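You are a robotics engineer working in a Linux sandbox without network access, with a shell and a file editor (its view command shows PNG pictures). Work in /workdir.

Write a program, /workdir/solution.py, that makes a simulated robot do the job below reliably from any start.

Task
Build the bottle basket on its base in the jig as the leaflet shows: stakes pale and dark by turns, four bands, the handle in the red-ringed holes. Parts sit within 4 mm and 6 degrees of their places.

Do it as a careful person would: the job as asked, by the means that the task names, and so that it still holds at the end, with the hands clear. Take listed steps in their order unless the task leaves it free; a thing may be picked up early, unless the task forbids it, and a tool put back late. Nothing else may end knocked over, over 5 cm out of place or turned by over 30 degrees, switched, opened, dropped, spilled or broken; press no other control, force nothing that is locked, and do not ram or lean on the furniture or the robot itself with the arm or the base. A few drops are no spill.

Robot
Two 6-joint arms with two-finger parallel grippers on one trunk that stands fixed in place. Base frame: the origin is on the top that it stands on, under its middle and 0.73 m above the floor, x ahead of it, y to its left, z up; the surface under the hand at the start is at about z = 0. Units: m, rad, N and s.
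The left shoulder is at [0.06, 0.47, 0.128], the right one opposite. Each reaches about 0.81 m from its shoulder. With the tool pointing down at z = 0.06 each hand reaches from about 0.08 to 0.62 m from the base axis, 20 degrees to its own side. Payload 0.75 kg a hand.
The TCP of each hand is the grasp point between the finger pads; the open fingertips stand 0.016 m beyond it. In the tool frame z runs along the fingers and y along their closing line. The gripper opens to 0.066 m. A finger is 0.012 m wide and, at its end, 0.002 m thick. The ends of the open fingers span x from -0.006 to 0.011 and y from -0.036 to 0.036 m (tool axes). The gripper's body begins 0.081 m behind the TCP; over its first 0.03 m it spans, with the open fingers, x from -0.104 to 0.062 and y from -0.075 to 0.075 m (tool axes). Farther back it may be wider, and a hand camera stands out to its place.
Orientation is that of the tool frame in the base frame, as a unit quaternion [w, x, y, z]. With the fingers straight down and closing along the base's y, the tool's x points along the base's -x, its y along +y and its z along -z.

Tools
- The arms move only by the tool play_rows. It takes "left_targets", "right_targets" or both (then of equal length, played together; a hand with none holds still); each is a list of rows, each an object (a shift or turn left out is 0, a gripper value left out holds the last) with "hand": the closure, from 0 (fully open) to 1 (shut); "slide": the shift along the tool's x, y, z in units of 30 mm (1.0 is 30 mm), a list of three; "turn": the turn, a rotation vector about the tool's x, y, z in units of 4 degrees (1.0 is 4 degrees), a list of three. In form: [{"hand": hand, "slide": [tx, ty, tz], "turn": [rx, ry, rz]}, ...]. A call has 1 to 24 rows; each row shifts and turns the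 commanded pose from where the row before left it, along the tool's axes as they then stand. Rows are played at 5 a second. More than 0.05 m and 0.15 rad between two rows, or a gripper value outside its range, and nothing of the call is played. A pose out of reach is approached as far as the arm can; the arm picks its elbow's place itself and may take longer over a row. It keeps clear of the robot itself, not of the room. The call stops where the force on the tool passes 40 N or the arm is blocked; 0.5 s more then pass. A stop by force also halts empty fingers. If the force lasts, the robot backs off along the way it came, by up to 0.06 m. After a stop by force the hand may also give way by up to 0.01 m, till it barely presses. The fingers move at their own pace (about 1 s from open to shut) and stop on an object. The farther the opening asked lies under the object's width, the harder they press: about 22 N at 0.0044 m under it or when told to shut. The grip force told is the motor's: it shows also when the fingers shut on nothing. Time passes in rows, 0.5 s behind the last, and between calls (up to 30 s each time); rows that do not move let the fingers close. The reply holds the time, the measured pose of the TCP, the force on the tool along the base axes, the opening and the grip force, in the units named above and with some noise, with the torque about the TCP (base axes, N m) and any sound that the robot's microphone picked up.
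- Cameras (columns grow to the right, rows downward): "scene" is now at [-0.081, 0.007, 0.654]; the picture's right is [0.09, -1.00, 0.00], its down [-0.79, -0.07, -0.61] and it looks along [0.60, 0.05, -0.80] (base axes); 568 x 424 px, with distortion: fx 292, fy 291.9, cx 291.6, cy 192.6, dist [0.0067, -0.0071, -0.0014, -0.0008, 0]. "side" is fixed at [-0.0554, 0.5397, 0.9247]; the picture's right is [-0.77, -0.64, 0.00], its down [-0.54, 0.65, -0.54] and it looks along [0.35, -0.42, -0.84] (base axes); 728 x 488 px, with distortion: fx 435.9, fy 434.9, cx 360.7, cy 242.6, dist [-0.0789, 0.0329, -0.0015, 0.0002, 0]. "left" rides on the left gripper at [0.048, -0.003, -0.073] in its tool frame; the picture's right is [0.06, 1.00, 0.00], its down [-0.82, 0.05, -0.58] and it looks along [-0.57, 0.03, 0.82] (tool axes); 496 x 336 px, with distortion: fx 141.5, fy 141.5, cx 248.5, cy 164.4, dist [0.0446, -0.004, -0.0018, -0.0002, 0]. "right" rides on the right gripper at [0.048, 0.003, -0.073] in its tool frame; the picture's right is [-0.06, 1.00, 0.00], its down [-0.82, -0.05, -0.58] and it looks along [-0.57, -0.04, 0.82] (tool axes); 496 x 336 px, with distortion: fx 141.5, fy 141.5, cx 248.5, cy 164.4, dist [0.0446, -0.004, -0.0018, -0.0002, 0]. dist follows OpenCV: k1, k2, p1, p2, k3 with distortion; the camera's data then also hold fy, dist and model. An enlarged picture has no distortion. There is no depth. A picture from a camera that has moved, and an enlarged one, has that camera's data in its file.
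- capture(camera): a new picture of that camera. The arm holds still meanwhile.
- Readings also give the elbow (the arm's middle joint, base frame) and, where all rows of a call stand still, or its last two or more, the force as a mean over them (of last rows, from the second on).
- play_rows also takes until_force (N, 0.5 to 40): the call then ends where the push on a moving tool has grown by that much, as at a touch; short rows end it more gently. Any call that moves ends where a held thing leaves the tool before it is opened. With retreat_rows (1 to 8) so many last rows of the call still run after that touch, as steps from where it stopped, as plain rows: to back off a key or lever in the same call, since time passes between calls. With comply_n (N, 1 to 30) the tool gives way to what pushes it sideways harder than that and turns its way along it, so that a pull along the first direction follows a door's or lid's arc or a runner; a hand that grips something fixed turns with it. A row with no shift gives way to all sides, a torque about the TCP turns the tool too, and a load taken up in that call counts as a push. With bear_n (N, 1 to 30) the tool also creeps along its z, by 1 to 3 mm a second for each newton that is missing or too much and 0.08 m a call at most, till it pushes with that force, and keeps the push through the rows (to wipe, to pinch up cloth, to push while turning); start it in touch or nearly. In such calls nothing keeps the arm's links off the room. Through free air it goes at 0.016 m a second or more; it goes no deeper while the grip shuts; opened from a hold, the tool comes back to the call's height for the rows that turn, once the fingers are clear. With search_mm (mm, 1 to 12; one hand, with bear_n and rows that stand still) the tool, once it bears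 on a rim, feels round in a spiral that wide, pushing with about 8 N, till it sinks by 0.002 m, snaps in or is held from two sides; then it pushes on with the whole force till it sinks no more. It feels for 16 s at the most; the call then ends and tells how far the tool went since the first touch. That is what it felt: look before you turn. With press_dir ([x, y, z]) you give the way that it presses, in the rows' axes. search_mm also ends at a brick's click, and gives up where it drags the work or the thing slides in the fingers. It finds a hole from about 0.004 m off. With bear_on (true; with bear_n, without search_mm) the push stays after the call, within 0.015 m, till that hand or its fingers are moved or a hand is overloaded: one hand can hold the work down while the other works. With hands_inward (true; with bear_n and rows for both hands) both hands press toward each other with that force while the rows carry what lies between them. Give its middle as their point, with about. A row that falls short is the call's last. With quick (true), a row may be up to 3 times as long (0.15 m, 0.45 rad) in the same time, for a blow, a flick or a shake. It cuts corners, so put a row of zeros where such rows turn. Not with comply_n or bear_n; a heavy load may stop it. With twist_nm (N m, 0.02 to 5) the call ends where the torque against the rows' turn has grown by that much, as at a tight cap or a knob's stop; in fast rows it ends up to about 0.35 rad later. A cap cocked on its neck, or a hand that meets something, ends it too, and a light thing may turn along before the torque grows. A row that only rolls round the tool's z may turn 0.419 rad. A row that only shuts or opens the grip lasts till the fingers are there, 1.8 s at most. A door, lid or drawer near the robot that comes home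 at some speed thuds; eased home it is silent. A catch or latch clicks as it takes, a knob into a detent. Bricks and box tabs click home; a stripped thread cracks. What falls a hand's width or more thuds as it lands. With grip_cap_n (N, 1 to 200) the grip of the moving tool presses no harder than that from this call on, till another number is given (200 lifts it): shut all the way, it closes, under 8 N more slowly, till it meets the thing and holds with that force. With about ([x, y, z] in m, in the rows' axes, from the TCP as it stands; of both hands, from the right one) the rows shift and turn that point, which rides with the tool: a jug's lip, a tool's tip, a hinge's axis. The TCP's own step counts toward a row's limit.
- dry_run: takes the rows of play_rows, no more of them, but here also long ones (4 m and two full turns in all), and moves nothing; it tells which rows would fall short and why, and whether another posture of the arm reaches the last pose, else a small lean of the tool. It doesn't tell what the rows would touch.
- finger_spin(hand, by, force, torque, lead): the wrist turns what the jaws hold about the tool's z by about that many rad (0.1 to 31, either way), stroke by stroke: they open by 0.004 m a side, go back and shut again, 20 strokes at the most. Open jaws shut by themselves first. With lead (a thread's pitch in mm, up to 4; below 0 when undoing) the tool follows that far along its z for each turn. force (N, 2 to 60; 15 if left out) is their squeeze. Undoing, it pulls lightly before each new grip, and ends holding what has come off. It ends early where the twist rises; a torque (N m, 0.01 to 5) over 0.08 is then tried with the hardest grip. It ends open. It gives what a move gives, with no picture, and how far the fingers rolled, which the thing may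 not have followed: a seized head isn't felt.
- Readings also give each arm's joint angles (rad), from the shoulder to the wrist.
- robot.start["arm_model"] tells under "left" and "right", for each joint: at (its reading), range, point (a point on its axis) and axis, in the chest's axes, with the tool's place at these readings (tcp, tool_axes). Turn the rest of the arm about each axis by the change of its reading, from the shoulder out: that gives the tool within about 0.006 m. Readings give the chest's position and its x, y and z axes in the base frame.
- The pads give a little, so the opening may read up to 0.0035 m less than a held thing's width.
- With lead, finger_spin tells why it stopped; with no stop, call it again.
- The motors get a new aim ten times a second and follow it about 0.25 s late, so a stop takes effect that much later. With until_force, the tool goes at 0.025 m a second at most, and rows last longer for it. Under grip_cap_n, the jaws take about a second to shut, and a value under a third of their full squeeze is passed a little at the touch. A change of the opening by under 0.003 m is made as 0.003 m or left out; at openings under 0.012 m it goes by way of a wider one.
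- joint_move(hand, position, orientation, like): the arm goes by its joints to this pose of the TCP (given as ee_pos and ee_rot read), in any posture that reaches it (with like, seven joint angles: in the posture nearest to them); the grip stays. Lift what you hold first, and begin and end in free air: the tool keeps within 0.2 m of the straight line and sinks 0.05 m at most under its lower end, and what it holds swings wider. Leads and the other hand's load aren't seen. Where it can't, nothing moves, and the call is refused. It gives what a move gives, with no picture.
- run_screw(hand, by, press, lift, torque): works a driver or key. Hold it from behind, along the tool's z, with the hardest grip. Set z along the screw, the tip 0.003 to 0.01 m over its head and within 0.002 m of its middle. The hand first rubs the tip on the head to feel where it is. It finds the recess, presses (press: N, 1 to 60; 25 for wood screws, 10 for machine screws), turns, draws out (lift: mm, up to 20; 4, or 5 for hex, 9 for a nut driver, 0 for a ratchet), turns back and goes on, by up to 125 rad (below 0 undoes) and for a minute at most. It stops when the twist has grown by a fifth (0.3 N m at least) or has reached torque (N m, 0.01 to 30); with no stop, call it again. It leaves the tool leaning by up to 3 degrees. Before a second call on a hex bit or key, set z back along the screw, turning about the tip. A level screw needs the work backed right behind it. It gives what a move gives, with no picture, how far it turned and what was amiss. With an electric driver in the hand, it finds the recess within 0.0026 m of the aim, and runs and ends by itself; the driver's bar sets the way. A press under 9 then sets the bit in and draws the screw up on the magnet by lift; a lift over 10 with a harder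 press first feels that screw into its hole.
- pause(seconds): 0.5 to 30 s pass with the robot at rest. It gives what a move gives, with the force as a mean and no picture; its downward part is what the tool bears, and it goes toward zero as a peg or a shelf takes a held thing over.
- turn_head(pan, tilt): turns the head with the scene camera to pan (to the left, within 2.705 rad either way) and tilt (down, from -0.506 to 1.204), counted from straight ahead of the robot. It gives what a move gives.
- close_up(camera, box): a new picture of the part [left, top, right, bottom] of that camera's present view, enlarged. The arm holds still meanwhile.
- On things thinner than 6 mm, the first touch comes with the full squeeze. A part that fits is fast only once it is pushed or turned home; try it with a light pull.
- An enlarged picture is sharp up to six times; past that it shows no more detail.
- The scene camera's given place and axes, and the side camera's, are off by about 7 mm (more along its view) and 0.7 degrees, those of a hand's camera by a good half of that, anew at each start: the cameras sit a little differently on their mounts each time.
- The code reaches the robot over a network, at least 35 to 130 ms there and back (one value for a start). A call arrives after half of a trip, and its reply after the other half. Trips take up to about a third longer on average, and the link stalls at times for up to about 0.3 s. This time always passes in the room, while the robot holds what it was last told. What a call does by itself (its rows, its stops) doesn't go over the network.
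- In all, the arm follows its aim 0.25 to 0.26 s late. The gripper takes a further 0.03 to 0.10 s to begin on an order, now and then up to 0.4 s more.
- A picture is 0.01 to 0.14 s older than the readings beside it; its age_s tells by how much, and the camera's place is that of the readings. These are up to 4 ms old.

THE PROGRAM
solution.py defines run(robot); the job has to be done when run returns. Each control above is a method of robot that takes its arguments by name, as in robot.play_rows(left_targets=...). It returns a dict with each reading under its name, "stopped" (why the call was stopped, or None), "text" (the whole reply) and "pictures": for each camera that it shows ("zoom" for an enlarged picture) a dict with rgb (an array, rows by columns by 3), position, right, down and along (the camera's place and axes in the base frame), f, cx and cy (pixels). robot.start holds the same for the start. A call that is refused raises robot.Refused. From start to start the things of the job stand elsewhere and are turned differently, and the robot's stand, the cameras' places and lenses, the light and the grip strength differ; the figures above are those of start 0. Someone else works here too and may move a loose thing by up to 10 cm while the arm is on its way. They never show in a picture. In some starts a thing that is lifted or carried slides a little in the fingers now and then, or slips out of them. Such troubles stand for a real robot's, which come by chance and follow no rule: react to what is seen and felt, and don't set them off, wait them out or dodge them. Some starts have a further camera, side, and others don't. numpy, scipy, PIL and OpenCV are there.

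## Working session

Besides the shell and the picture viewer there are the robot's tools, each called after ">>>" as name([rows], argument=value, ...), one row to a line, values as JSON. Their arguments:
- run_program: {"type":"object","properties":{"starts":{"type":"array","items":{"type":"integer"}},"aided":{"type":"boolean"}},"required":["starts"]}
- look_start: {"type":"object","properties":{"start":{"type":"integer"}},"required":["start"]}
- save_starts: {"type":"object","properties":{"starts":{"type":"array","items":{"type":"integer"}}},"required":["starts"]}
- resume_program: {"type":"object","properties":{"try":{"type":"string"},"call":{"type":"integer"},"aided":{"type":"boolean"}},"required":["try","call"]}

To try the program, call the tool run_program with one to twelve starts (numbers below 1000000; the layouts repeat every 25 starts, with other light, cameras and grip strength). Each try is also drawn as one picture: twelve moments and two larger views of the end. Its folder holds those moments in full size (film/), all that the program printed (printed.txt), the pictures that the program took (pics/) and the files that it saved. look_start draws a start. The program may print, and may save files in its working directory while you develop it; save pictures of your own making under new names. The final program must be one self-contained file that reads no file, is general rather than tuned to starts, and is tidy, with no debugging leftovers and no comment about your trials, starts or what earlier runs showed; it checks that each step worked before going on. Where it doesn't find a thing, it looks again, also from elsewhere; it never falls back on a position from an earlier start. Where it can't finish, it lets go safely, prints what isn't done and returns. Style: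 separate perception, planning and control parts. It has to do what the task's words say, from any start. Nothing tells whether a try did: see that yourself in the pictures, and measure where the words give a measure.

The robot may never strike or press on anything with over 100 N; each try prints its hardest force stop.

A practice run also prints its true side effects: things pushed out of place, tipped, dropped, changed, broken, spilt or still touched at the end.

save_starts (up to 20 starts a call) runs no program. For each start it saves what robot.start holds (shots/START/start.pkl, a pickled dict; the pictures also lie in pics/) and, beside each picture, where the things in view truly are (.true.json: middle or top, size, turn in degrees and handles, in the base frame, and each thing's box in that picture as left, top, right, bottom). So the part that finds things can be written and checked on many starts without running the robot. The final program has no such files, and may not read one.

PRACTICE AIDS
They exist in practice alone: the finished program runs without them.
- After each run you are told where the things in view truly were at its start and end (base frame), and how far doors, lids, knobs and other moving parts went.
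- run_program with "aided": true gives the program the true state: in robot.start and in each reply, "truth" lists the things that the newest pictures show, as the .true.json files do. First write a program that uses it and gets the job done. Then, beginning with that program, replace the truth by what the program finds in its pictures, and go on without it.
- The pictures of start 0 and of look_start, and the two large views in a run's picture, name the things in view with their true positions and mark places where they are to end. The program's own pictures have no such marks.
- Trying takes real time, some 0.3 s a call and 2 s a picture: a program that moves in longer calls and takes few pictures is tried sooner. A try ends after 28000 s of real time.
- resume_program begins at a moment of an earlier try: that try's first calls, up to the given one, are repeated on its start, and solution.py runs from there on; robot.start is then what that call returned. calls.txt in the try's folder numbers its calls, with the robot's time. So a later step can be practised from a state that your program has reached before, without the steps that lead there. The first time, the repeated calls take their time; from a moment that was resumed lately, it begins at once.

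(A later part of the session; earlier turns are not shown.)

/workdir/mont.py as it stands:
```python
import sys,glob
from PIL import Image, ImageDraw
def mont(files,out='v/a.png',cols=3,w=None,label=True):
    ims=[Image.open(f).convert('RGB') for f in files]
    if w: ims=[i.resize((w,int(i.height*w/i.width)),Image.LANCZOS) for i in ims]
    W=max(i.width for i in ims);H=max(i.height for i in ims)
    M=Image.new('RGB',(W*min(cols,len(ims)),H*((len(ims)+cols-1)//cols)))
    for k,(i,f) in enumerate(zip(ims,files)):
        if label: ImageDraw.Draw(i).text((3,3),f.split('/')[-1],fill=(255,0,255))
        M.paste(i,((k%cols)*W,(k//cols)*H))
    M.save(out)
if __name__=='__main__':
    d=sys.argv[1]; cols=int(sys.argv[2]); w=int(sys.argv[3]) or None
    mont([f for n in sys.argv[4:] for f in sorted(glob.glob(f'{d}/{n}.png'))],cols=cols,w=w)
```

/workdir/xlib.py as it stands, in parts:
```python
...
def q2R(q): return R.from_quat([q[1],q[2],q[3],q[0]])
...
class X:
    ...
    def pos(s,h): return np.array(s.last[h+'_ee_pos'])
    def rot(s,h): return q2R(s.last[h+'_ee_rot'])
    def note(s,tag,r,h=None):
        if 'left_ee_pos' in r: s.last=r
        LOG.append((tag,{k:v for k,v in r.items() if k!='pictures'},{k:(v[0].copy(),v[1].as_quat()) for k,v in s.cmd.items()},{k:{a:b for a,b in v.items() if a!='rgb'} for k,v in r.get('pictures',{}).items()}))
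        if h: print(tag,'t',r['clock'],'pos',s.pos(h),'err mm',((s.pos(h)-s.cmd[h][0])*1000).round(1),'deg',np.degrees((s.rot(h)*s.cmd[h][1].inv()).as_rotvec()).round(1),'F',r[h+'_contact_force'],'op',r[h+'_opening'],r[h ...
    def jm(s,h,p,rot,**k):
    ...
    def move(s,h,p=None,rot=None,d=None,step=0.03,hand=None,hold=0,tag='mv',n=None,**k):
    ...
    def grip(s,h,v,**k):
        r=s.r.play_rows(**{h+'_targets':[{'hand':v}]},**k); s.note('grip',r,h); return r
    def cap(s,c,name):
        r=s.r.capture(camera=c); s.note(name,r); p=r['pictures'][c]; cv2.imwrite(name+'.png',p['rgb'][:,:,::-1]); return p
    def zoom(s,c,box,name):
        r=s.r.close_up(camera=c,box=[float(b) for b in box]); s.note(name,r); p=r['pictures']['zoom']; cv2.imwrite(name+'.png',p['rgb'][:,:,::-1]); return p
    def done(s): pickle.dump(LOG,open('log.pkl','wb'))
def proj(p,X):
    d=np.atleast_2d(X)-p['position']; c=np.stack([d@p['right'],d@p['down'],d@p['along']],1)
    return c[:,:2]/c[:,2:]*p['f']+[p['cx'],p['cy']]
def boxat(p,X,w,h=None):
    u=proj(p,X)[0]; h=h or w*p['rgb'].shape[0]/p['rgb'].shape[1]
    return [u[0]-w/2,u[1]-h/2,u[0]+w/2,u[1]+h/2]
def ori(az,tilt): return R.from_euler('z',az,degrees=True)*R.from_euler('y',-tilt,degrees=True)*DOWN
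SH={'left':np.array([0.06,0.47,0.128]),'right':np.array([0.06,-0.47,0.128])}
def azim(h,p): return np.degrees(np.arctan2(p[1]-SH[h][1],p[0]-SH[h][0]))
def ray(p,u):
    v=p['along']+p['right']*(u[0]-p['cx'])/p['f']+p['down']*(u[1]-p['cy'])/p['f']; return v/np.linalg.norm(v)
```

```bash
cd /workdir; d=$(ls -d runs/* | tail -1); cat $d/printed.txt | cut -c1-130 | sed 's/op 0.0.*//' ; python3 mont.py $d 4 426 'sc_*' '*_full' '*_rack' '*_0' '*_13' '*_17'
```

```text
mv t 2.0 pos [0.2526 0.3482 0.2494] err mm [ 2.6 -1.8 -0.6] deg [-0.6 -0.1  0. ] F [3.0, -3.1, 2.6] 
mv t 4.4 pos [0.3333 0.0141 0.2205] err mm [ 2.6 -2.2  4.5] deg [ 0.2 -0.3 -0.9] F [0.4, 1.2, 2.4] 
mv t 5.8 pos [0.3768 0.092  0.1551] err mm [ 2.3 -3.  -0.9] deg [-0.5  0.1 -0.9] F [-4.9, -8.4, -0.9] 
s0+1 t 6.8 pos [0.3777 0.0945 0.1551] err mm [ 2.3 -2.2 -0.9] deg [-0.5  0.1 -0.9] F [-5.3, -9.2, -1.4] 
s0+1 t 7.6 pos [0.3789 0.0963 0.1549] err mm [ 2.5 -2.1 -1.1] deg [-0.5  0.1 -0.9] F [-5.3, -9.2, -1.7] 
s0+1 t 8.5 pos [0.379  0.0971 0.1549] err mm [ 1.6 -3.1 -1.1] deg [-0.3  0.  -0.9] F [-5.4, -9.3, -2.1] 
s0+1 t 9.2 pos [0.38   0.0992 0.1548] err mm [ 1.7 -2.7 -1.2] deg [-0.3  0.  -0.9] F [-4.9, -9.1, -2.5] 
s0-1 t 10.1 pos [0.3801 0.0997 0.1551] err mm [ 2.7 -0.5 -0.9] deg [-0.2 -0.1 -1. ] F [2.5, 4.2, 2.8] 
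s0-1 t 10.9 pos [0.3794 0.0984 0.1503] err mm [ 3.  -0.  -5.7] deg [-0.7  0.2 -0.9] F [4.0, 6.3, 1.0] 
s0-1 t 11.8 pos [0.3787 0.0969 0.1454] err mm [  3.3   0.2 -10.6] deg [-1.   0.4 -0.8] F [5.3, 9.7, 0.7] 
s0-1 t 12.6 pos [0.3775 0.0954 0.1427] err mm [  3.    0.4 -13.3] deg [-1.2  0.5 -0.8] F [4.6, 9.9, 0.9] 
s1+1 t 13.4 pos [0.3772 0.0952 0.1427] err mm [  4.5  -0.7 -13.3] deg [-1.2  0.5 -0.7] F [5.8, 9.5, -0.2] 
s1+1 t 14.2 pos [0.3751 0.096  0.1425] err mm [  4.1  -0.9 -13.5] deg [-1.4  0.5 -0.6] F [5.5, 8.5, 0.2] 
s1+1 t 15.1 pos [0.3735 0.0965 0.1426] err mm [  4.3  -1.4 -13.4] deg [-1.6  0.4 -0.4] F [2.5, 4.4, -1.1] 
s1+1 t 16.0 pos [0.3713 0.0973 0.1425] err mm [  3.8  -1.5 -13.5] deg [-1.7  0.4 -0.4] F [1.4, 0.3, -1.3] 
s1-1 t 17.0 pos [0.3711 0.0974 0.1428] err mm [  1.9  -0.5 -13.2] deg [-1.6  0.4 -0.4] F [0.8, 2.1, -0.9] 
s1-1 t 17.8 pos [0.371  0.0978 0.1433] err mm [  0.    0.9 -12.7] deg [-1.4  0.6 -0.3] F [3.6, 7.2, -1.1] 
s1-1 t 18.6 pos [0.3708 0.0979 0.1432] err mm [ -1.9   2.  -12.8] deg [-1.4  0.6 -0.3] F [5.2, 11.1, 0.9] 
s1-1 t 19.4 pos [0.3723 0.097  0.1429] err mm [ -2.2   2.  -13.1] deg [-1.4  0.6 -0.3] F [4.4, 8.9, 0.3] 
s2+1 t 20.3 pos [0.3722 0.0967 0.1429] err mm [ -2.3   1.7 -15.1] deg [-1.4  0.6 -0.3] F [2.9, 7.6, -2.2] 
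s2+1 t 21.1 pos [0.3719 0.0958 0.1435] err mm [ -2.6   0.8 -16.5] deg [-1.6  0.6 -0.2] F [2.6, 5.2, -2.2] 
s2+1 t 22.0 pos [0.3717 0.0956 0.145 ] err mm [ -2.8   0.6 -17. ] deg [-1.7  0.8 -0.2] F [-1.6, 0.5, -3.0] 
s2+1 t 22.7 pos [0.3715 0.0954 0.1466] err mm [ -3.    0.4 -17.4] deg [-1.9  0.9 -0.2] F [-0.3, -0.4, -2.9] 
s2-1 t 23.6 pos [0.3717 0.0956 0.1471] err mm [ -2.8   0.6 -14.9] deg [-1.7  0.8 -0.2] F [1.4, 3.3, -2.3] 
s2-1 t 24.4 pos [0.3727 0.0968 0.1484] err mm [ -1.8   1.8 -11.6] deg [-1.2  0.4 -0.2] F [4.7, 9.4, 0.4] 
s2-1 t 25.3 pos [0.3728 0.0971 0.148 ] err mm [ -1.7   2.1 -10. ] deg [-1.1  0.4 -0.2] F [5.3, 9.3, 0.2] 
s2-1 t 26.1 pos [0.373 0.097 0.147] err mm [-1.5  2.  -9. ] deg [-1.1  0.4 -0.2] F [4.0, 7.8, 0.3] 
mv t 27.3 pos [0.3569 0.0626 0.1449] err mm [  1.9   2.6 -11.1] deg [-0.8  0.4 -0.3] F [5.3, 7.1, 0.1] 
mv t 29.0 pos [0.3557 0.0578 0.1541] err mm [ 0.7 -2.2 -1.9] deg [-0.5  0.3  0.1] F [-3.1, -8.0, -1.8] 
mv t 30.3 pos [0.3556 0.0617 0.1452] err mm [  0.6   1.7 -10.8] deg [-1.   0.2 -0. ] F [3.8, 8.5, 0.1] 
mv t 31.8 pos [0.3547 0.0586 0.1553] err mm [-0.3 -1.4 -0.7] deg [-0.6 -0.   0. ] F [-2.9, -5.3, -1.1] 
mv t 33.3 pos [0.3545 0.0621 0.1451] err mm [ -0.5   2.1 -10.9] deg [-1.4  0.9  0.2] F [3.3, 7.7, -1.7] 
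mv t 34.8 pos [0.3302 0.0148 0.202 ] err mm [ -0.5  -1.5 -14. ] deg [-1.7  0.6  0. ] F [-1.1, 0.6, -3.4] 
mv t 36.8 pos [ 0.4012 -0.1563  0.1763] err mm [ 1.2  2.7 -3.7] deg [0.  0.4 0. ] F [4.3, 4.7, 1.3] 
mv t 39.2 pos [0.3238 0.1048 0.2144] err mm [-2.   4.2 -1.6] deg [0.6 0.3 0.7] F [-2.8, 4.1, -1.3] 
mv t 40.6 pos [0.3766 0.0305 0.1542] err mm [-1.8  3.  -1.8] deg [0.5 0.2 0.4] F [-4.0, 5.0, -1.0] 
s0+1 t 41.7 pos [0.378  0.0282 0.1547] err mm [-1.5  2.3 -1.3] deg [0.3 0.1 0.3] F [-3.9, 5.8, -0.9] 
s0+1 t 42.5 pos [0.3791 0.0262 0.1557] err mm [-1.6  1.9 -0.3] deg [ 0.2 -0.   0.1] F [-4.3, 5.4, -1.4] 
s0+1 t 43.4 pos [0.3803 0.0247 0.1553] err mm [-1.6  2.  -0.7] deg [ 0.2 -0.   0.1] F [-3.9, 5.3, -1.6] 
s0+1 t 44.1 pos [0.3819 0.0228 0.1549] err mm [-1.1  1.8 -1.1] deg [0.4 0.1 0.2] F [-4.1, 6.8, -1.5] 
s0-1 t 45.0 pos [0.3818 0.0226 0.1549] err mm [-0.1 -0.1 -1.1] deg [0.4 0.1 0.2] F [-1.4, 2.0, -0.7] 
s0-1 t 45.9 pos [0.3818 0.0226 0.1549] err mm [ 1.1 -1.7 -1.1] deg [ 0.2 -0.   0.1] F [2.1, -3.6, 1.1] 
s0-1 t 46.8 pos [0.3809 0.0237 0.1529] err mm [ 1.4 -2.2 -3.1] deg [0.4 0.2 0.2] F [3.9, -5.2, 1.3] 
s0-1 t 47.5 pos [0.3799 0.0251 0.1493] err mm [ 1.5 -2.4 -6.7] deg [0.7 0.4 0.1] F [3.6, -7.0, 0.0] 
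s1+1 t 48.6 pos [0.3792 0.025  0.1485] err mm [-0.8 -3.7 -7.5] deg [ 0.7  0.4 -0. ] F [3.8, -7.2, -1.3] 
s1+1 t 49.4 pos [0.3811 0.0269 0.1486] err mm [-0.5 -3.  -7.4] deg [ 0.7  0.5 -0.1] F [2.7, -6.8, 0.4] 
s1+1 t 50.3 pos [0.3822 0.0282 0.1488] err mm [-1.  -2.8 -7.2] deg [ 0.6  0.5 -0.1] F [3.7, -6.8, -0.4] 
s1+1 t 51.1 pos [0.3835 0.0291 0.1488] err mm [-1.4 -3.1 -7.2] deg [ 0.6  0.5 -0.1] F [2.8, -6.3, 0.0] 
s1-1 t 52.0 pos [0.3842 0.0294 0.149 ] err mm [ 1.  -1.6 -7. ] deg [ 0.6  0.4 -0.2] F [4.1, -5.4, 0.8] 
s1-1 t 52.7 pos [0.3846 0.0298 0.149 ] err mm [ 3.  -0.1 -7. ] deg [0.6 0.3 0.1] F [4.7, -4.4, 0.1] 
s1-1 t 53.6 pos [0.3827 0.0286 0.149 ] err mm [ 2.7 -0.1 -7. ] deg [0.6 0.3 0.1] F [4.8, -6.3, 0.4] 
s1-1 t 54.4 pos [0.3808 0.0272 0.1491] err mm [ 2.4 -0.3 -6.9] deg [0.6 0.3 0.1] F [3.0, -3.5, -0.4] 
s2+1 t 55.3 pos [0.3799 0.027  0.149 ] err mm [ 1.5 -0.5 -9. ] deg [0.7 0.4 0.1] F [2.6, -2.5, -1.3] 
s2+1 t 56.1 pos [0.3794 0.0277 0.1498] err mm [  1.    0.2 -10.2] deg [0.8 0.4 0.2] F [3.3, -3.1, -2.4] 
s2+1 t 56.9 pos [0.3788 0.0283 0.149 ] err mm [  0.4   0.8 -13. ] deg [1.1 0.6 0.1] F [0.2, -1.3, -3.2] 
s2+1 t 57.7 pos [0.3783 0.0288 0.1495] err mm [ -0.1   1.3 -14.5] deg [1.3 0.8 0.1] F [0.4, 0.4, -4.6] 
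s2-1 t 58.6 pos [0.3785 0.029  0.1504] err mm [  0.1   1.5 -11.6] deg [1.2 0.7 0.1] F [1.3, -1.7, -2.2] 
s2-1 t 59.4 pos [0.3791 0.0282 0.1515] err mm [ 0.7  0.7 -8.5] deg [0.9 0.4 0.1] F [1.6, -2.3, -1.1] 
s2-1 t 60.2 pos [0.3794 0.0275 0.1523] err mm [ 1.  -0.  -5.7] deg [0.6 0.3 0.1] F [2.6, -3.4, 0.1] 
s2-1 t 61.0 pos [0.3799 0.0269 0.1531] err mm [ 1.5 -0.6 -2.9] deg [0.4 0.1 0.1] F [3.1, -3.2, 0.1] 
mv t 62.3 pos [0.3567 0.0585 0.1506] err mm [ 1.7 -1.5 -5.4] deg [ 0.2  0.1 -0.2] F [4.1, -5.7, 0.4] 
mv t 64.0 pos [0.3523 0.0625 0.1538] err mm [-2.7  2.5 -2.2] deg [ 0.  -0.3 -0.1] F [-4.6, 4.3, -1.4] 
mv t 65.2 pos [0.3569 0.059  0.1493] err mm [ 1.9 -1.  -6.7] deg [ 0.5  0.3 -0.1] F [5.0, -5.3, 0.0] 
mv t 66.3 pos [0.355  0.0628 0.1548] err mm [ 0.   2.8 -1.2] deg [-0.1 -0.2 -0.4] F [-3.7, 5.4, -0.9] 
mv t 67.8 pos [0.3573 0.0598 0.1503] err mm [ 2.3 -0.2 -5.7] deg [0.8 0.4 0.4] F [4.3, -5.8, -0.8] 
mv t 69.1 pos [0.326  0.1011 0.2061] err mm [ 0.2  0.5 -9.9] deg [0.9 0.4 0.1] F [0.0, 1.1, -3.0] 
mv t 71.2 pos [0.4026 0.3081 0.1792] err mm [ 2.6 -2.9 -0.8] deg [-0.6  0.6 -0. ] F [5.2, -3.1, 1.4] 
```

View /workdir/v/a.png

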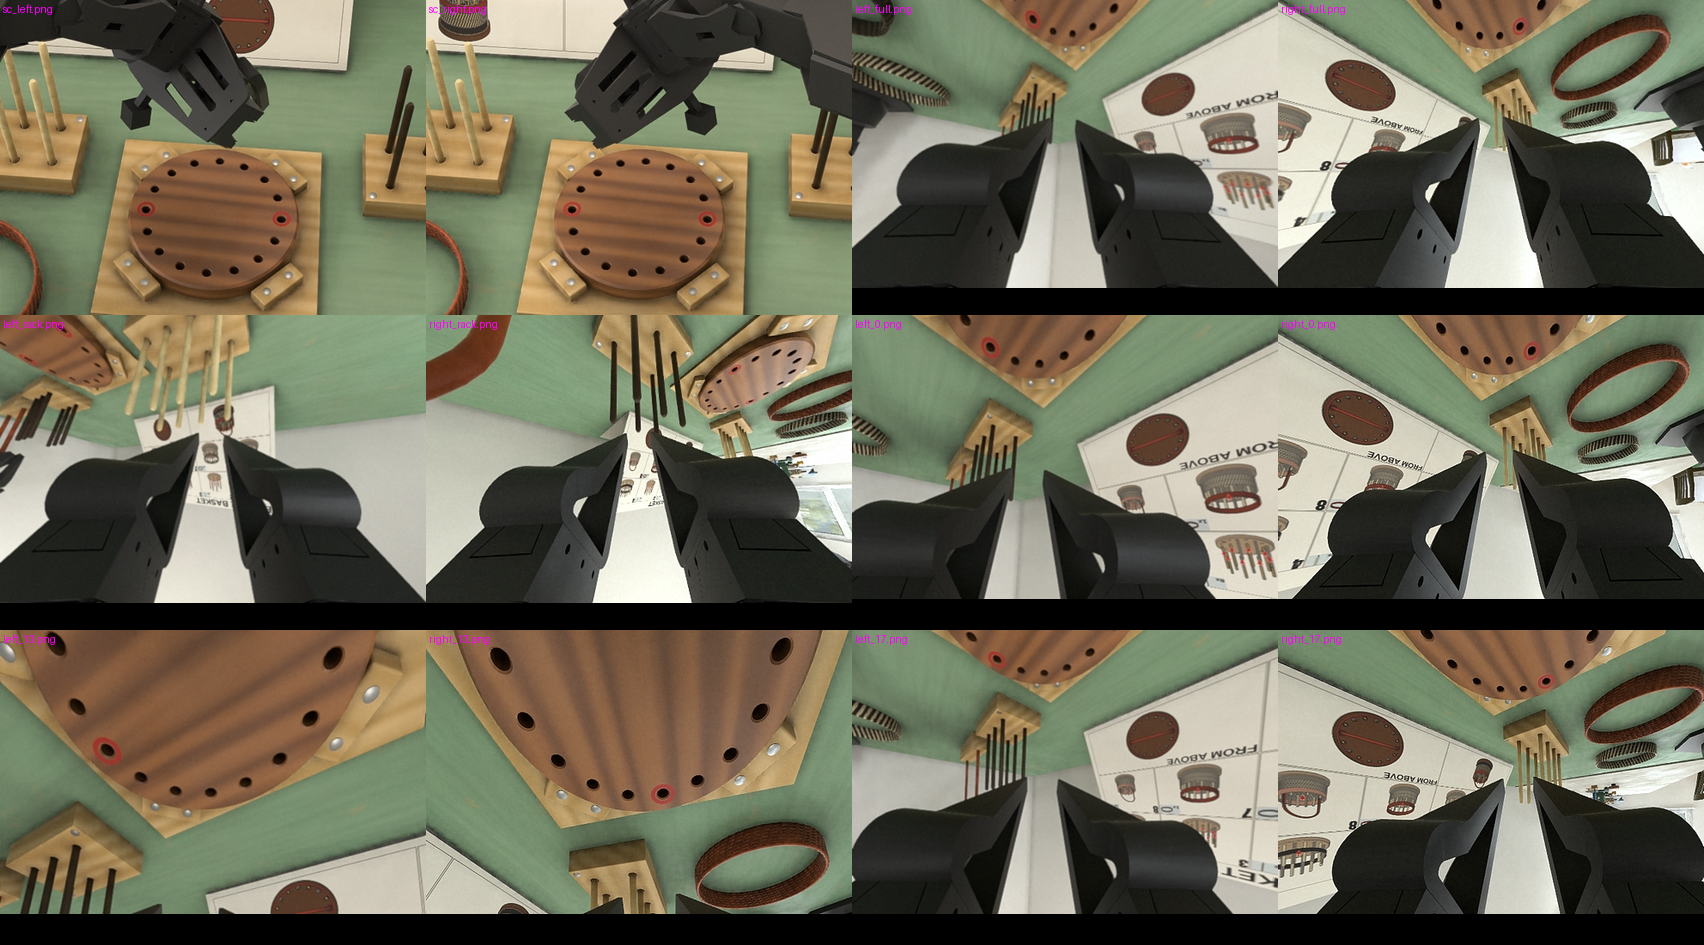

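```bash
cd /workdir; cat > kin.py <<'E'
from xlib import *
class Kin:
    def __init__(s,m,chest=np.array([0,0,0.128])):
        J=[0,1,3,4,5,6]; s.q0=np.array(m['at'])[J]; s.pt=np.array(m['point'])[J]+chest; s.ax=np.array(m['axis'])[J]; s.ax/=np.linalg.norm(s.ax,axis=1)[:,None]
        s.tcp=np.array(m['tcp'])+chest; s.R0=R.from_matrix(np.array(m['tool_axes']).T)
    def fk(s,q,jac=False):
        Rm=np.eye(3); t=np.zeros(3); A=[];P=[]
        for i in range(6):
            a=Rm@s.ax[i]; p=Rm@s.pt[i]+t; A.append(a);P.append(p)
            Q=R.from_rotvec(a*(q[i]-s.q0[i])).as_matrix(); Rm=Q@Rm; t=Q@(t-p)+p
        x=Rm@s.tcp+t; r=R.from_matrix(Rm)*s.R0
        if jac: A=np.array(A); return x,r,np.vstack([np.cross(A,x-np.array(P)).T,A.T])
        return x,r
    def ik(s,p,r,q):
        q=np.array(q,float)
        for _ in range(30):
            x,rr,J=s.fk(q,True); e=np.r_[p-x,(r*rr.inv()).as_rotvec()]
            dq=np.linalg.solve(J.T@J+1e-7*np.eye(6),J.T@e); q+=dq*min(1,0.3/max(1e-9,abs(dq).max()))
            if abs(dq).max()<1e-7: break
        return q
E
cat > g2.py <<'E'
from kin import *
st=pickle.load(open('shots/0/start.pkl','rb'))
L=pickle.load(open('runs/004_start0/log.pkl','rb'))
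K={h:Kin(st['arm_model'][h]) for h in SH}
h='right'
for i,(tag,r,cmd,pics) in enumerate(L):
    if 'clock' not in r: continue
    h='right' if r['clock']<38 else 'left'
    q=np.array(r[h+'_joint angles'])[[0,1,3,4,5,6]]
    x,rr=K[h].fk(q); qc=K[h].ik(cmd[h][0],R.from_quat(cmd[h][1]),q)
    if h=='right' or i%3==0: print(tag,h[0],'fk',((x-r[h+'_ee_pos'])*1e3).round(1),'q',(q*1e3).round().astype(int),'q-qc',((q-qc)*1e3).round().astype(int))
E
python3 g2.py
```

```text
mv r fk [-0.  -0.1  0.3] q [ 902  251 1272    0 1637  895] q-qc [ 0 -1  1  0 -2  2]
mv r fk [0.1 0.1 0.1] q [1061  239 1440  -17  761   21] q-qc [ -2  -5  -6 -17   7  22]
mv r fk [-0.  -0.  -0.6] q [1061  606 1072  -16  775   19] q-qc [ -2   0   2 -16   7  20]
s0+1 r fk [ 0.5 -0.   0.5] q [1061  616 1052  -16  782   19] q-qc [ -2   1  -3 -16   8  20]
s0+1 r fk [ 0.3 -0.   0.2] q [1061  625 1038  -16  787   19] q-qc [ -2   2  -2 -16   6  20]
s0+1 r fk [ 0.5 -0.3  0.1] q [1061  628 1033  -16  789   19] q-qc [ -2  -4   8 -16   2  20]
s0+1 r fk [ 0.6 -0.4 -0.6] q [1061  639 1016  -16  796   19] q-qc [ -2  -2   7 -16   2  20]
s0-1 r fk [ 0.8 -0.3 -0.4] q [1061  639 1016  -16  792   19] q-qc [ -2   7  -9 -16   5  20]
s0-1 r fk [ 0.8 -0.3 -0.1] q [1061  639 1028  -16  787   19] q-qc [ -2  16 -12 -16   6  20]
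s0-1 r fk [-0.5  0.3 -0.5] q [1063  639 1042  -16  782   19] q-qc [  0  24 -13 -16   8  20]
s0-1 r fk [-0.3  0.6  0.4] q [1063  635 1054  -14  777   19] q-qc [  0  29 -16 -14   9  20]
s1+1 r fk [-0.1 -0.1 -0.7] q [1063  634 1058  -16  777   19] q-qc [ -4  28 -12 -12   9  14]
s1+1 r fk [ 0.  -0.3 -0.8] q [1066  634 1058  -16  780   19] q-qc [ -5  28 -12  -9  12   9]
s1+1 r fk [-0.3  0.2 -0.9] q [1070  634 1058  -19  780   19] q-qc [ -5  28 -12  -8  12   3]
s1+1 r fk [ 0.4 -0.5 -0. ] q [1073  632 1058  -23  784   24] q-qc [ -5  25 -12  -9  16   3]
s1-1 r fk [ 0.6 -0.6 -0.3] q [1073  632 1058  -23  784   24] q-qc [ -2  26 -12 -12  16   8]
s1-1 r fk [ 0.4 -0.4 -0.6] q [1073  632 1058  -19  782   23] q-qc [  2  26 -12 -12  14  13]
s1-1 r fk [ 0.3 -0.2 -0.7] q [1073  632 1059  -16  780   21] q-qc [  6  26 -11 -12  12  16]
s1-1 r fk [-0.   0.  -0.4] q [1070  632 1059  -12  780   16] q-qc [  7  26 -11 -12  12  17]
s2+1 r fk [-0.1  0.   0.7] q [1070  630 1059  -12  782   16] q-qc [  7  25  -6 -12   8  17]
s2+1 r fk [-0.   0.5  1. ] q [1070  628 1059  -12  785   14] q-qc [  7  23  -1 -12   5  15]
s2+1 r fk [-0.2 -0.   0.2] q [1070  628 1054  -12  796   14] q-qc [  7  24   0 -12  10  15]
s2+1 r fk [-0.   0.  -0.1] q [1070  628 1049  -12  803   14] q-qc [  7  25   0 -12  11  15]
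s2-1 r fk [-0.1  0.1 -0.4] q [1070  628 1049  -12  801   14] q-qc [  7  24  -5 -12  15  15]
s2-1 r fk [-0.4  0.2 -0.6] q [1070  628 1049  -12  792   14] q-qc [  7  23 -11 -12  12  15]
s2-1 r fk [-0.3  0.3  0.1] q [1070  627 1052  -12  785   14] q-qc [  7  22 -13 -12  11  15]
s2-1 r fk [-0.5  0.4  0. ] q [1070  627 1056  -12  780   14] q-qc [  7  21 -14 -12  12  15]
mv r fk [-0.7  0.2  0.1] q [ 976  513 1260  391  773 -630] q-qc [  3  25 -11 -10  -2  10]
mv r fk [ 0.5 -0.4 -0.3] q [1148  487 1276 -393  778  628] q-qc [ -5  -1   5   8   3 -11]
mv r fk [-0.   0.2  0.2] q [1065  476 1319   -7  667    3] q-qc [ 2 23 -9 -7  4  4]
mv r fk [-0.6  0.4  0.1] q [1065  618  956   -5 1140    0] q-qc [ 2  1 -1 -5  9  1]
mv r fk [-0.2 -0.3 -0.7] q [1065  400 1573    5  239   -5] q-qc [  2  23 -13   6  19  -5]
mv r fk [-0.6  0.1  0.6] q [1065  258 1459   -7  756    2] q-qc [ 2 14 13 -7  2  3]
mv r fk [ 0.2 -0.1  0.6] q [ 742  -23 1930    5  541   -2] q-qc [ 1 13 -6  5 -3 -2]
s0+1 l fk [ 0.2  0.3 -0.7] q [ 949  253 1642  -14  557   16] q-qc [  2  -4  10 -14   2  17]
s0+1 l fk [ 0.1  0.4 -0.7] q [ 949  264 1625  -12  560   14] q-qc [  2  -6  11 -12  -1  15]
s0-1 l fk [0.3 0.2 0.4] q [ 949  272 1611  -12  565   10] q-qc [  2   2  -3 -12   4  11]
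s0-1 l fk [ 0.2  0.5 -0.9] q [ 949  272 1620  -12  562   10] q-qc [  2  15 -12 -12   7  11]
s1+1 l fk [ 0.2  0.3 -0. ] q [ 949  271 1632   -5  555    3] q-qc [  7  20  -9 -11   3  12]
s1+1 l fk [-0.3 -0.4 -0. ] q [ 939  269 1634   14  555  -19] q-qc [ 6 18 -7 -3  3  8]
s1-1 l fk [-0.4 -0.2 -0.4] q [ 934  269 1635   17  553  -28] q-qc [ 1 18 -6  0  1 -1]
s1-1 l fk [-0.  -0.3 -0.4] q [ 939  269 1635    5  553  -12] q-qc [-3 18 -6 -1  1 -3]
s2+1 l fk [ 0.3 -0.   0.4] q [ 946  267 1635   -5  555    2] q-qc [-1 18 -2 -5 -3  3]
s2+1 l fk [0.3 0.2 0.6] q [ 946  264 1635   -5  567    2] q-qc [-1 19  6 -5 -3  3]
s2-1 l fk [ 0.1  0.3 -0.2] q [ 946  262 1634   -5  574    2] q-qc [-1 17  5 -5  4  3]
s2-1 l fk [ 0.4 -0.  -0.3] q [ 946  262 1634   -5  560    3] q-qc [-1 13 -3 -5  2  4]
mv l fk [-0.3 -0.1 -0.1] q [1058  173 1770 -506  621  782] q-qc [-3 14 -2  2 -9 -6]
mv l fk [ 0.3  0.6 -0.2] q [ 942  230 1580    2  894  -12] q-qc [ -5  -8  17   2 -11 -11]
```

```bash
cd /workdir; cat > g3.py <<'E'
from kin import *
import sys
from scipy.optimize import least_squares
def load(d):
    L=pickle.load(open(d+'/log.pkl','rb')); out={}; last=None
    for tag,r,cmd,pics in L:
        if 'clock' in r: last=r
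        if pics:
            p=dict(list(pics.values())[0]); im=cv2.imread(f'{d}/{tag}.png')
            if im is None: continue
            p['rgb']=im[:,:,::-1].copy(); p['read']=last; p['truth']=r.get('truth'); out[tag]=p
    return out
def camR(p): return np.stack([p['right'],p['down'],p['along']],1)
def holes(p):
    im=p['rgb'].astype(np.float32); g=cv2.GaussianBlur(im[:,:,0],(0,0),0.8)
    bg=cv2.morphologyEx(g,cv2.MORPH_CLOSE,cv2.getStructuringElement(cv2.MORPH_ELLIPSE,(61,61)))
    m=(g<0.45*bg).astype(np.uint8); n,lab,st,c=cv2.connectedComponentsWithStats(m); out=[]
    for i in range(1,n):
        x,y,w,h,a=st[i]
        if a<12 or x==0 or y==0 or x+w>=m.shape[1] or y+h>=m.shape[0] or a<0.6*w*h or max(w,h)>2.2*min(w,h): continue
        r=int(max(w,h)*0.75); cx,cy=c[i].astype(int); pts=np.array([[np.clip(cy+r*np.sin(t),0,m.shape[0]-1),np.clip(cx+r*np.cos(t),0,m.shape[1]-1)] for t in np.arange(12)*np.pi/6]).astype(int)
        col=np.median(im[pts[:,0],pts[:,1]],0)
        if col[0]<1.25*col[1]: continue
        out.append((*c[i],col[0]/col[1]))
    return np.array(out)
def onplane(p,u,z):
    v=np.array([ray(p,w) for w in u]); return p['position']+v*((z-p['position'][2])/v[:,2])[:,None]
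B=np.array([0.355,0.06,0.026]); a=np.radians(np.arange(16)*22.5); H=B+0.058*np.stack([np.cos(a),np.sin(a),0*a],1)
def pnp(p):
    u=holes(p); W=onplane(p,u[:,:2],0.026)
    red=np.argmax(u[:,2]); k=4 if W[red,1]>B[1] else 12
    W=W+(H[k]-W[red]); best=None
    for s in np.linspace(0.8,1.25,10):
      for t in np.radians(np.arange(-10,11,2)):
        Q=H[k]+s*R.from_euler('z',t).apply(W-H[k]); D=np.linalg.norm(Q[:,None]-H[None],axis=2); sc=np.minimum(D.min(1),0.008).sum()
        if best is None or sc<best[0]: best=(sc,D)
    D=best[1]; ok=D.min(1)<0.008; X=H[D.argmin(1)[ok]]; uu=u[ok,:2]; R0=R.from_matrix(camR(p))
    def res(x):
        c=(R.from_rotvec(x[3:])*R0).inv().apply(X-p['position']-x[:3]); return (c[:,:2]/c[:,2:]*p['f']+[p['cx'],p['cy']]-uu).ravel()
    s=least_squares(res,np.zeros(6),x_scale=0.01); return s.x,np.sqrt((s.fun**2).mean()),ok.sum()
if __name__=='__main__':
    P=load('runs/004_start0')
    for n,p in P.items():
        if 'full' in n or 'rack' in n: continue
        try: x,e,k=pnp(p)
        except Exception as ex: print(n,'fail'); continue
        h=n.split('_')[0]; s=''
        if h in SH:
            t=np.array(p['read'][h+'_ee_pos']); d=R.from_rotvec(x[3:]).apply(t-p['position'])+p['position']+x[:3]-t
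            az=azim(h,B); Rz=R.from_euler('z',-az,degrees=True)
            s='tcp err (rad,lat,z) %s rot(rad,lat,z) %s'%((Rz.apply(d)*1e3).round(1),np.degrees(Rz.apply(x[3:])).round(1))
        print(n,k,'%.2f px'%e,'f %d'%p['f'],(x[:3]*1e3).round(1),np.degrees(x[3:]).round(1),s)
E
python3 g3.py
```

```text
right_0 6 0.07 px f 162 [ 0.1 -2.8 -0.9] [-0.6  0.1  0.1] tcp err (rad,lat,z) [-2.6 -1.4 -1.8] rot(rad,lat,z) [-0.2  0.6  0.1]
sc_right 16 0.12 px f 1176 [11.4  1.2 -7.8] [-0.   0.4 -0.1] 
right_1 6 0.08 px f 156 [-0.1 -2.1 -1.1] [-0.8 -0.   0.2] tcp err (rad,lat,z) [-2.1 -0.8 -2.1] rot(rad,lat,z) [-0.4  0.7  0.2]
right_2 4 0.01 px f 156 [-32.7  19.1  -8.7] [-5.7 -9.6 -6.3] tcp err (rad,lat,z) [-0.5 23.8 -7.1] rot(rad,lat,z) [-11.2   0.3  -6.3]
right_3 6 0.09 px f 156 [-6.7  3.5 -0.2] [-2.6 -1.8 -1.1] tcp err (rad,lat,z) [-1.   4.5 -2. ] rot(rad,lat,z) [-2.8  1.4 -1.1]
right_4 6 0.09 px f 155 [-0.1 -3.  -1.4] [-0.4 -0.   0.2] tcp err (rad,lat,z) [-2.9 -1.1 -2. ] rot(rad,lat,z) [-0.2  0.4  0.2]
right_5 6 0.08 px f 157 [ 0.7 -1.   0.1] [-1.3  0.3  0.2] tcp err (rad,lat,z) [-1.2 -0.9 -1.8] rot(rad,lat,z) [-0.3  1.3  0.2]
right_6 6 0.12 px f 167 [-4.2  1.3 -0.4] [-2.  -1.1 -0.8] tcp err (rad,lat,z) [-1.6  2.2 -2. ] rot(rad,lat,z) [-1.9  1.2 -0.8]
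right_7 6 0.11 px f 169 [-0.8 -1.2 -0.4] [-1.1 -0.1 -0.1] tcp err (rad,lat,z) [-1.9 -0.3 -1.8] rot(rad,lat,z) [-0.6  0.9 -0.1]
right_8 6 0.06 px f 165 [-3.5 -0.1 -0.6] [-1.4 -0.9 -0.5] tcp err (rad,lat,z) [-2.2  1.5 -1.7] rot(rad,lat,z) [-1.5  0.8 -0.5]
right_9 6 0.11 px f 169 [-1.7 -0.6 -0.5] [-1.3 -0.3 -0.2] tcp err (rad,lat,z) [-1.8  0.4 -1.9] rot(rad,lat,z) [-0.9  1.  -0.2]
right_10 6 0.07 px f 177 [ 3.4 -3.8 -0.1] [-0.5  0.9  0.7] tcp err (rad,lat,z) [-2.1 -3.6 -1.4] rot(rad,lat,z) [0.6 0.9 0.7]
right_11 6 0.03 px f 167 [-4.1 -0.1 -1.1] [-1.4 -1.1 -0.5] tcp err (rad,lat,z) [-2.5  2.  -2. ] rot(rad,lat,z) [-1.6  0.7 -0.5]
right_12 6 0.08 px f 164 [-0.4 -1.7 -0.3] [-1. -0. -0.] tcp err (rad,lat,z) [-2.1 -0.8 -1.6] rot(rad,lat,z) [-0.5  0.9 -0. ]
right_13 10 0.09 px f 316 [-0.3 -1.3  0.4] [-1.  -0.   0.3] tcp err (rad,lat,z) [-1.8 -0.1 -1.1] rot(rad,lat,z) [-0.5  0.9  0.3]
right_14 9 0.08 px f 338 [-0.4 -1.1 -0.1] [-1.1 -0.1 -0.3] tcp err (rad,lat,z) [-1.7 -0.8 -1.1] rot(rad,lat,z) [-0.6  0.9 -0.3]
right_15 10 0.08 px f 321 [-0.2 -1.2  0.1] [-1.2 -0.  -0. ] tcp err (rad,lat,z) [-1.6 -0.8 -1.4] rot(rad,lat,z) [-0.6  1.  -0. ]
right_16 12 0.11 px f 437 [-0.3 -1.7  0.7] [-1.1  0.2  0.1] tcp err (rad,lat,z) [-2.5 -0.7 -0.6] rot(rad,lat,z) [-0.4  1.   0.1]
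right_17 6 0.07 px f 176 [ 2.5 -3.4 -1.7] [-0.6  0.5  0.7] tcp err (rad,lat,z) [-1.8 -2.7 -2.9] rot(rad,lat,z) [0.2 0.8 0.7]
left_0 5 0.13 px f 181 [5.5 6.  5. ] [ 0.   0.4 -0.7] tcp err (rad,lat,z) [-1.7  6.9  4.6] rot(rad,lat,z) [-0.3  0.3 -0.7]
sc_left 16 0.12 px f 1176 [11.   1.8 -8.5] [-0.1  0.4 -0.2] 
left_1 5 0.12 px f 165 [-1.8  1.3  4.5] [ 1.3 -1.7  0.6] tcp err (rad,lat,z) [-2.2  1.2  4.7] rot(rad,lat,z) [2.1 0.  0.6]
left_2 4 0.09 px f 156 [-21.2  -5.5  -2. ] [ 2.3 -7.5  3.6] tcp err (rad,lat,z) [ -7.4 -12.1   2.9] rot(rad,lat,z) [ 7.4 -2.5  3.6]
left_3 4 0.09 px f 156 [-28.  -14.1  -4.8] [ 4.3 -9.6  5.3] tcp err (rad,lat,z) [ -5.1 -18.9   0.4] rot(rad,lat,z) [10.3 -2.1  5.3]
left_4 5 0.14 px f 160 [0.4 4.6 3.9] [ 0.4 -1.2  0. ] tcp err (rad,lat,z) [-3.3  3.6  4.6] rot(rad,lat,z) [ 1.2 -0.4  0. ]
left_5 5 0.09 px f 158 [3.3 6.2 4.2] [-0.1 -0.4 -0.4] tcp err (rad,lat,z) [-2.9  5.8  4.7] rot(rad,lat,z) [ 0.2 -0.3 -0.4]
left_6 5 0.10 px f 155 [11.1 15.2  1.1] [-2.9  1.3 -2.3] tcp err (rad,lat,z) [-5.1 13.2  3.3] rot(rad,lat,z) [-2.8 -1.6 -2.3]
left_7 5 0.16 px f 155 [3.3 5.8 4.3] [-0.  -0.4 -0.3] tcp err (rad,lat,z) [-2.7  5.7  4.6] rot(rad,lat,z) [ 0.3 -0.2 -0.3]
left_8 5 0.14 px f 158 [4.9 9.7 3.1] [-1.2 -0.1 -0.9] tcp err (rad,lat,z) [-4.4  8.   4.6] rot(rad,lat,z) [-0.6 -1.  -0.9]
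left_9 5 0.09 px f 166 [ 8.3 15.6  0.1] [-3.2  0.5 -2. ] tcp err (rad,lat,z) [-6.7 11.9  3.4] rot(rad,lat,z) [-2.3 -2.3 -2. ]
left_10 6 0.13 px f 176 [-0.7  3.9  4. ] [ 0.5 -1.4  0.2] tcp err (rad,lat,z) [-3.4  2.7  4.8] rot(rad,lat,z) [ 1.4 -0.4  0.2]
left_11 5 0.08 px f 170 [-1.4  3.3  4.5] [ 0.7 -1.5  0.3] tcp err (rad,lat,z) [-3.4  2.   5.1] rot(rad,lat,z) [ 1.6 -0.3  0.3]
left_12 5 0.07 px f 163 [-1.   3.5  4. ] [ 0.6 -1.5  0.2] tcp err (rad,lat,z) [-3.3  2.3  4.7] rot(rad,lat,z) [ 1.6 -0.4  0.2]
left_13 10 0.11 px f 325 [1.2 9.  2.3] [ 0.1  1.1 -1. ] tcp err (rad,lat,z) [-6.4  4.4  0.9] rot(rad,lat,z) [-0.8  0.7 -1. ]
left_14 9 0.12 px f 352 [7.9 8.3 3.6] [-2.  -0.7 -0.5] tcp err (rad,lat,z) [-1.5 10.3  6.7] rot(rad,lat,z) [-0.6 -2.1 -0.5]
left_15 9 0.09 px f 329 [3.6 8.2 3.3] [-0.8 -0.2 -0.5] tcp err (rad,lat,z) [-4.1  6.8  4.4] rot(rad,lat,z) [-0.3 -0.8 -0.5]
left_16 12 0.13 px f 431 [3.4 8.  3.5] [-1.7  0.7 -1.8] tcp err (rad,lat,z) [-3.7  3.8  4.7] rot(rad,lat,z) [-1.6 -0.9 -1.8]
left_17 6 0.14 px f 174 [5.3 8.8 3.5] [ 0.2 -0.9  1. ] tcp err (rad,lat,z) [-4.1 11.1  4.2] rot(rad,lat,z) [ 0.9 -0.4  1. ]
```

```bash
cd /workdir; cat > xservo.py <<'E'
JI=[0,1,3,4,5,6]
class Arm:
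    def __init__(s,x,h):
        s.x=x;s.h=h;s.k=Kin(x.r.start['arm_model'][h])
        s.up=np.array([-5,-4,-12,-12,-2,-12])*1e-3; s.dn=np.array([6,22,12,12,12,15])*1e-3
        s.qc=s.q()
    def q(s):
        q=np.array(s.x.last[s.h+'_joint angles'])[JI]; x,r,J=s.k.fk(q,True)
        e=np.r_[s.x.pos(s.h)-x,(s.x.rot(s.h)*r.inv()).as_rotvec()]; W=np.diag([1/1e-4]*3+[1/1e-3]*3)
        return q+np.linalg.solve((W@J).T@(W@J)+np.eye(6)/7e-4**2,(W@J).T@W@e)
    def sync(s): s.qc=s.k.ik(*s.x.cmd[s.h],s.q())
    def step(s,qt,tol=0.0012,tag='sv',**k):
        s.sync(); q=s.q(); d=qt-q; e=q-s.qc
        want=np.where(d>0,np.minimum(s.up,e),np.maximum(s.dn,e)); qc=np.where(abs(d)>tol,qt-want,s.qc)
        p,r=s.k.fk(qc); out=s.x.move(s.h,p,r,tag=tag,**k); s.qc=qc; q1=s.q(); e1=q1-qc
        mv=q1-q
        s.up=np.where((d>tol)&((mv>0.001)|(e1<s.up)),e1,s.up); s.dn=np.where((d<-tol)&((mv<-0.001)|(e1>s.dn)),e1,s.dn)
        return out
    def servo(s,p,r,n=4,tag='sv',tolp=0.0005):
        for i in range(n):
            qt=s.k.ik(p,r,s.q()); s.x.quiet=True; s.step(qt,tag=tag); s.x.quiet=False
            ep=s.x.pos(s.h)-p; er=np.degrees((s.x.rot(s.h)*r.inv()).as_rotvec())
            print(' ',tag,i,(ep*1e3).round(1),er.round(1),((s.q()-qt)*1e3).round(0),end=';' )
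            if np.abs(ep).max()<tolp and np.abs(er).max()<0.3: break
        print()
def camnow(x,h):
    S=x.r.start['pictures']; c=dict(S[h]); T=x.rot(h)*q2R(x.r.start[h+'_ee_rot']).inv()
    c['position']=T.apply(S[h]['position']-x.r.start[h+'_ee_pos'])+x.pos(h)
    for k in ('right','down','along'): c[k]=T.apply(S[h][k])
    return c
def fitbox(c,pts,m=3):
    H,W=c['rgb'].shape[:2]; u=proj(c,pts); lo=np.maximum(u.min(0)-m,0); hi=np.minimum(u.max(0)+m,[W,H]); return [lo[0],lo[1],hi[0],hi[1]]
def truth(x,name,near):
    t=[t for t in x.last['truth'] if name in t['name']]; t=min(t,key=lambda t:np.linalg.norm(np.array(t['centre'])-near)); return t['centre'],t['tilt'],t['yaw'],t['foot_top_z']
E
sed -i "s/        if h: print(tag/        if h and not getattr(s,'quiet',False): print(tag/" xlib.py
cat > e3.py <<'E'
def run(robot):
    x=X(robot); S=robot.start['pictures']; h='right'; A=Arm(x,h)
    B=np.array([0.355,0.06,0.026]); a=np.radians(np.arange(16)*22.5); ring=B+0.066*np.stack([np.cos(a),np.sin(a),0*a],1)
    x.move('left',p=[0.25,0.35,0.25])
    az=azim(h,B); u=np.array([np.cos(np.radians(az)),np.sin(np.radians(az)),0]); r=ori(az,25)
    P=B+[0,0,0.13]-0.04*u
    x.move(h,p=P,rot=r,hand=0.65); A.servo(P,r)
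    rng=np.random.default_rng(0)
    for i in range(10):
        A.servo(P+rng.uniform(-0.003,0.003,3),r); x.zoom(h,fitbox(camnow(x,h),ring),'right_%d'%i)
    T=np.array([0.40,-0.091,0.132]); az=azim(h,T); r=ori(az,30)
    x.move(h,p=T+[0,0,0.05],rot=r); A.servo(T+[0,0,0.03],r); x.cap(h,'pre_full'); x.zoom(h,[180,60,320,190],'pre_z')
    A.servo(T+[0.001,0.001,-0.008],r); x.zoom(h,[180,80,320,210],'at_z'); x.zoom('scene',boxat(S['scene'],T-[0,0,0.04],94),'at_sc')
    x.grip(h,1.0); x.zoom(h,[180,80,320,210],'grip_z'); print(truth(x,'dark',T))
    A.servo(T+[0.001,0.001,0.03],r); x.cap(h,'up_full'); x.zoom(h,[160,0,340,200],'up_z'); x.zoom('scene',boxat(S['scene'],T-[0,0,0.04],94),'up_sc'); print(truth(x,'dark',T))
    Hh=B+0.058*np.array([np.cos(np.radians(-45)),np.sin(np.radians(-45)),0]); az=azim(h,Hh); r=ori(az,30)
    x.move(h,p=T+[-0.02,0.04,0.04]); x.move(h,p=Hh+[0,0,0.145],rot=r); A.servo(Hh+[0.001,0.001,0.128],r)
    x.cap(h,'hov_full'); x.zoom(h,fitbox(camnow(x,h),[Hh+[0.02,0.02,0],Hh-[0.02,0.02,0],Hh+[0,0,0.05]]),'hov_z'); x.zoom('scene',boxat(S['scene'],Hh+[0,0,0.04],94),'hov_sc'); print(Hh,truth(x,'dark',Hh))
    x.done()
E
cat > b.sh <<'E'
(cat xlib.py; tail -n +2 kin.py; cat xservo.py; cat $1) > solution.py
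E
sh b.sh e3.py
```

```text
(no output)
```

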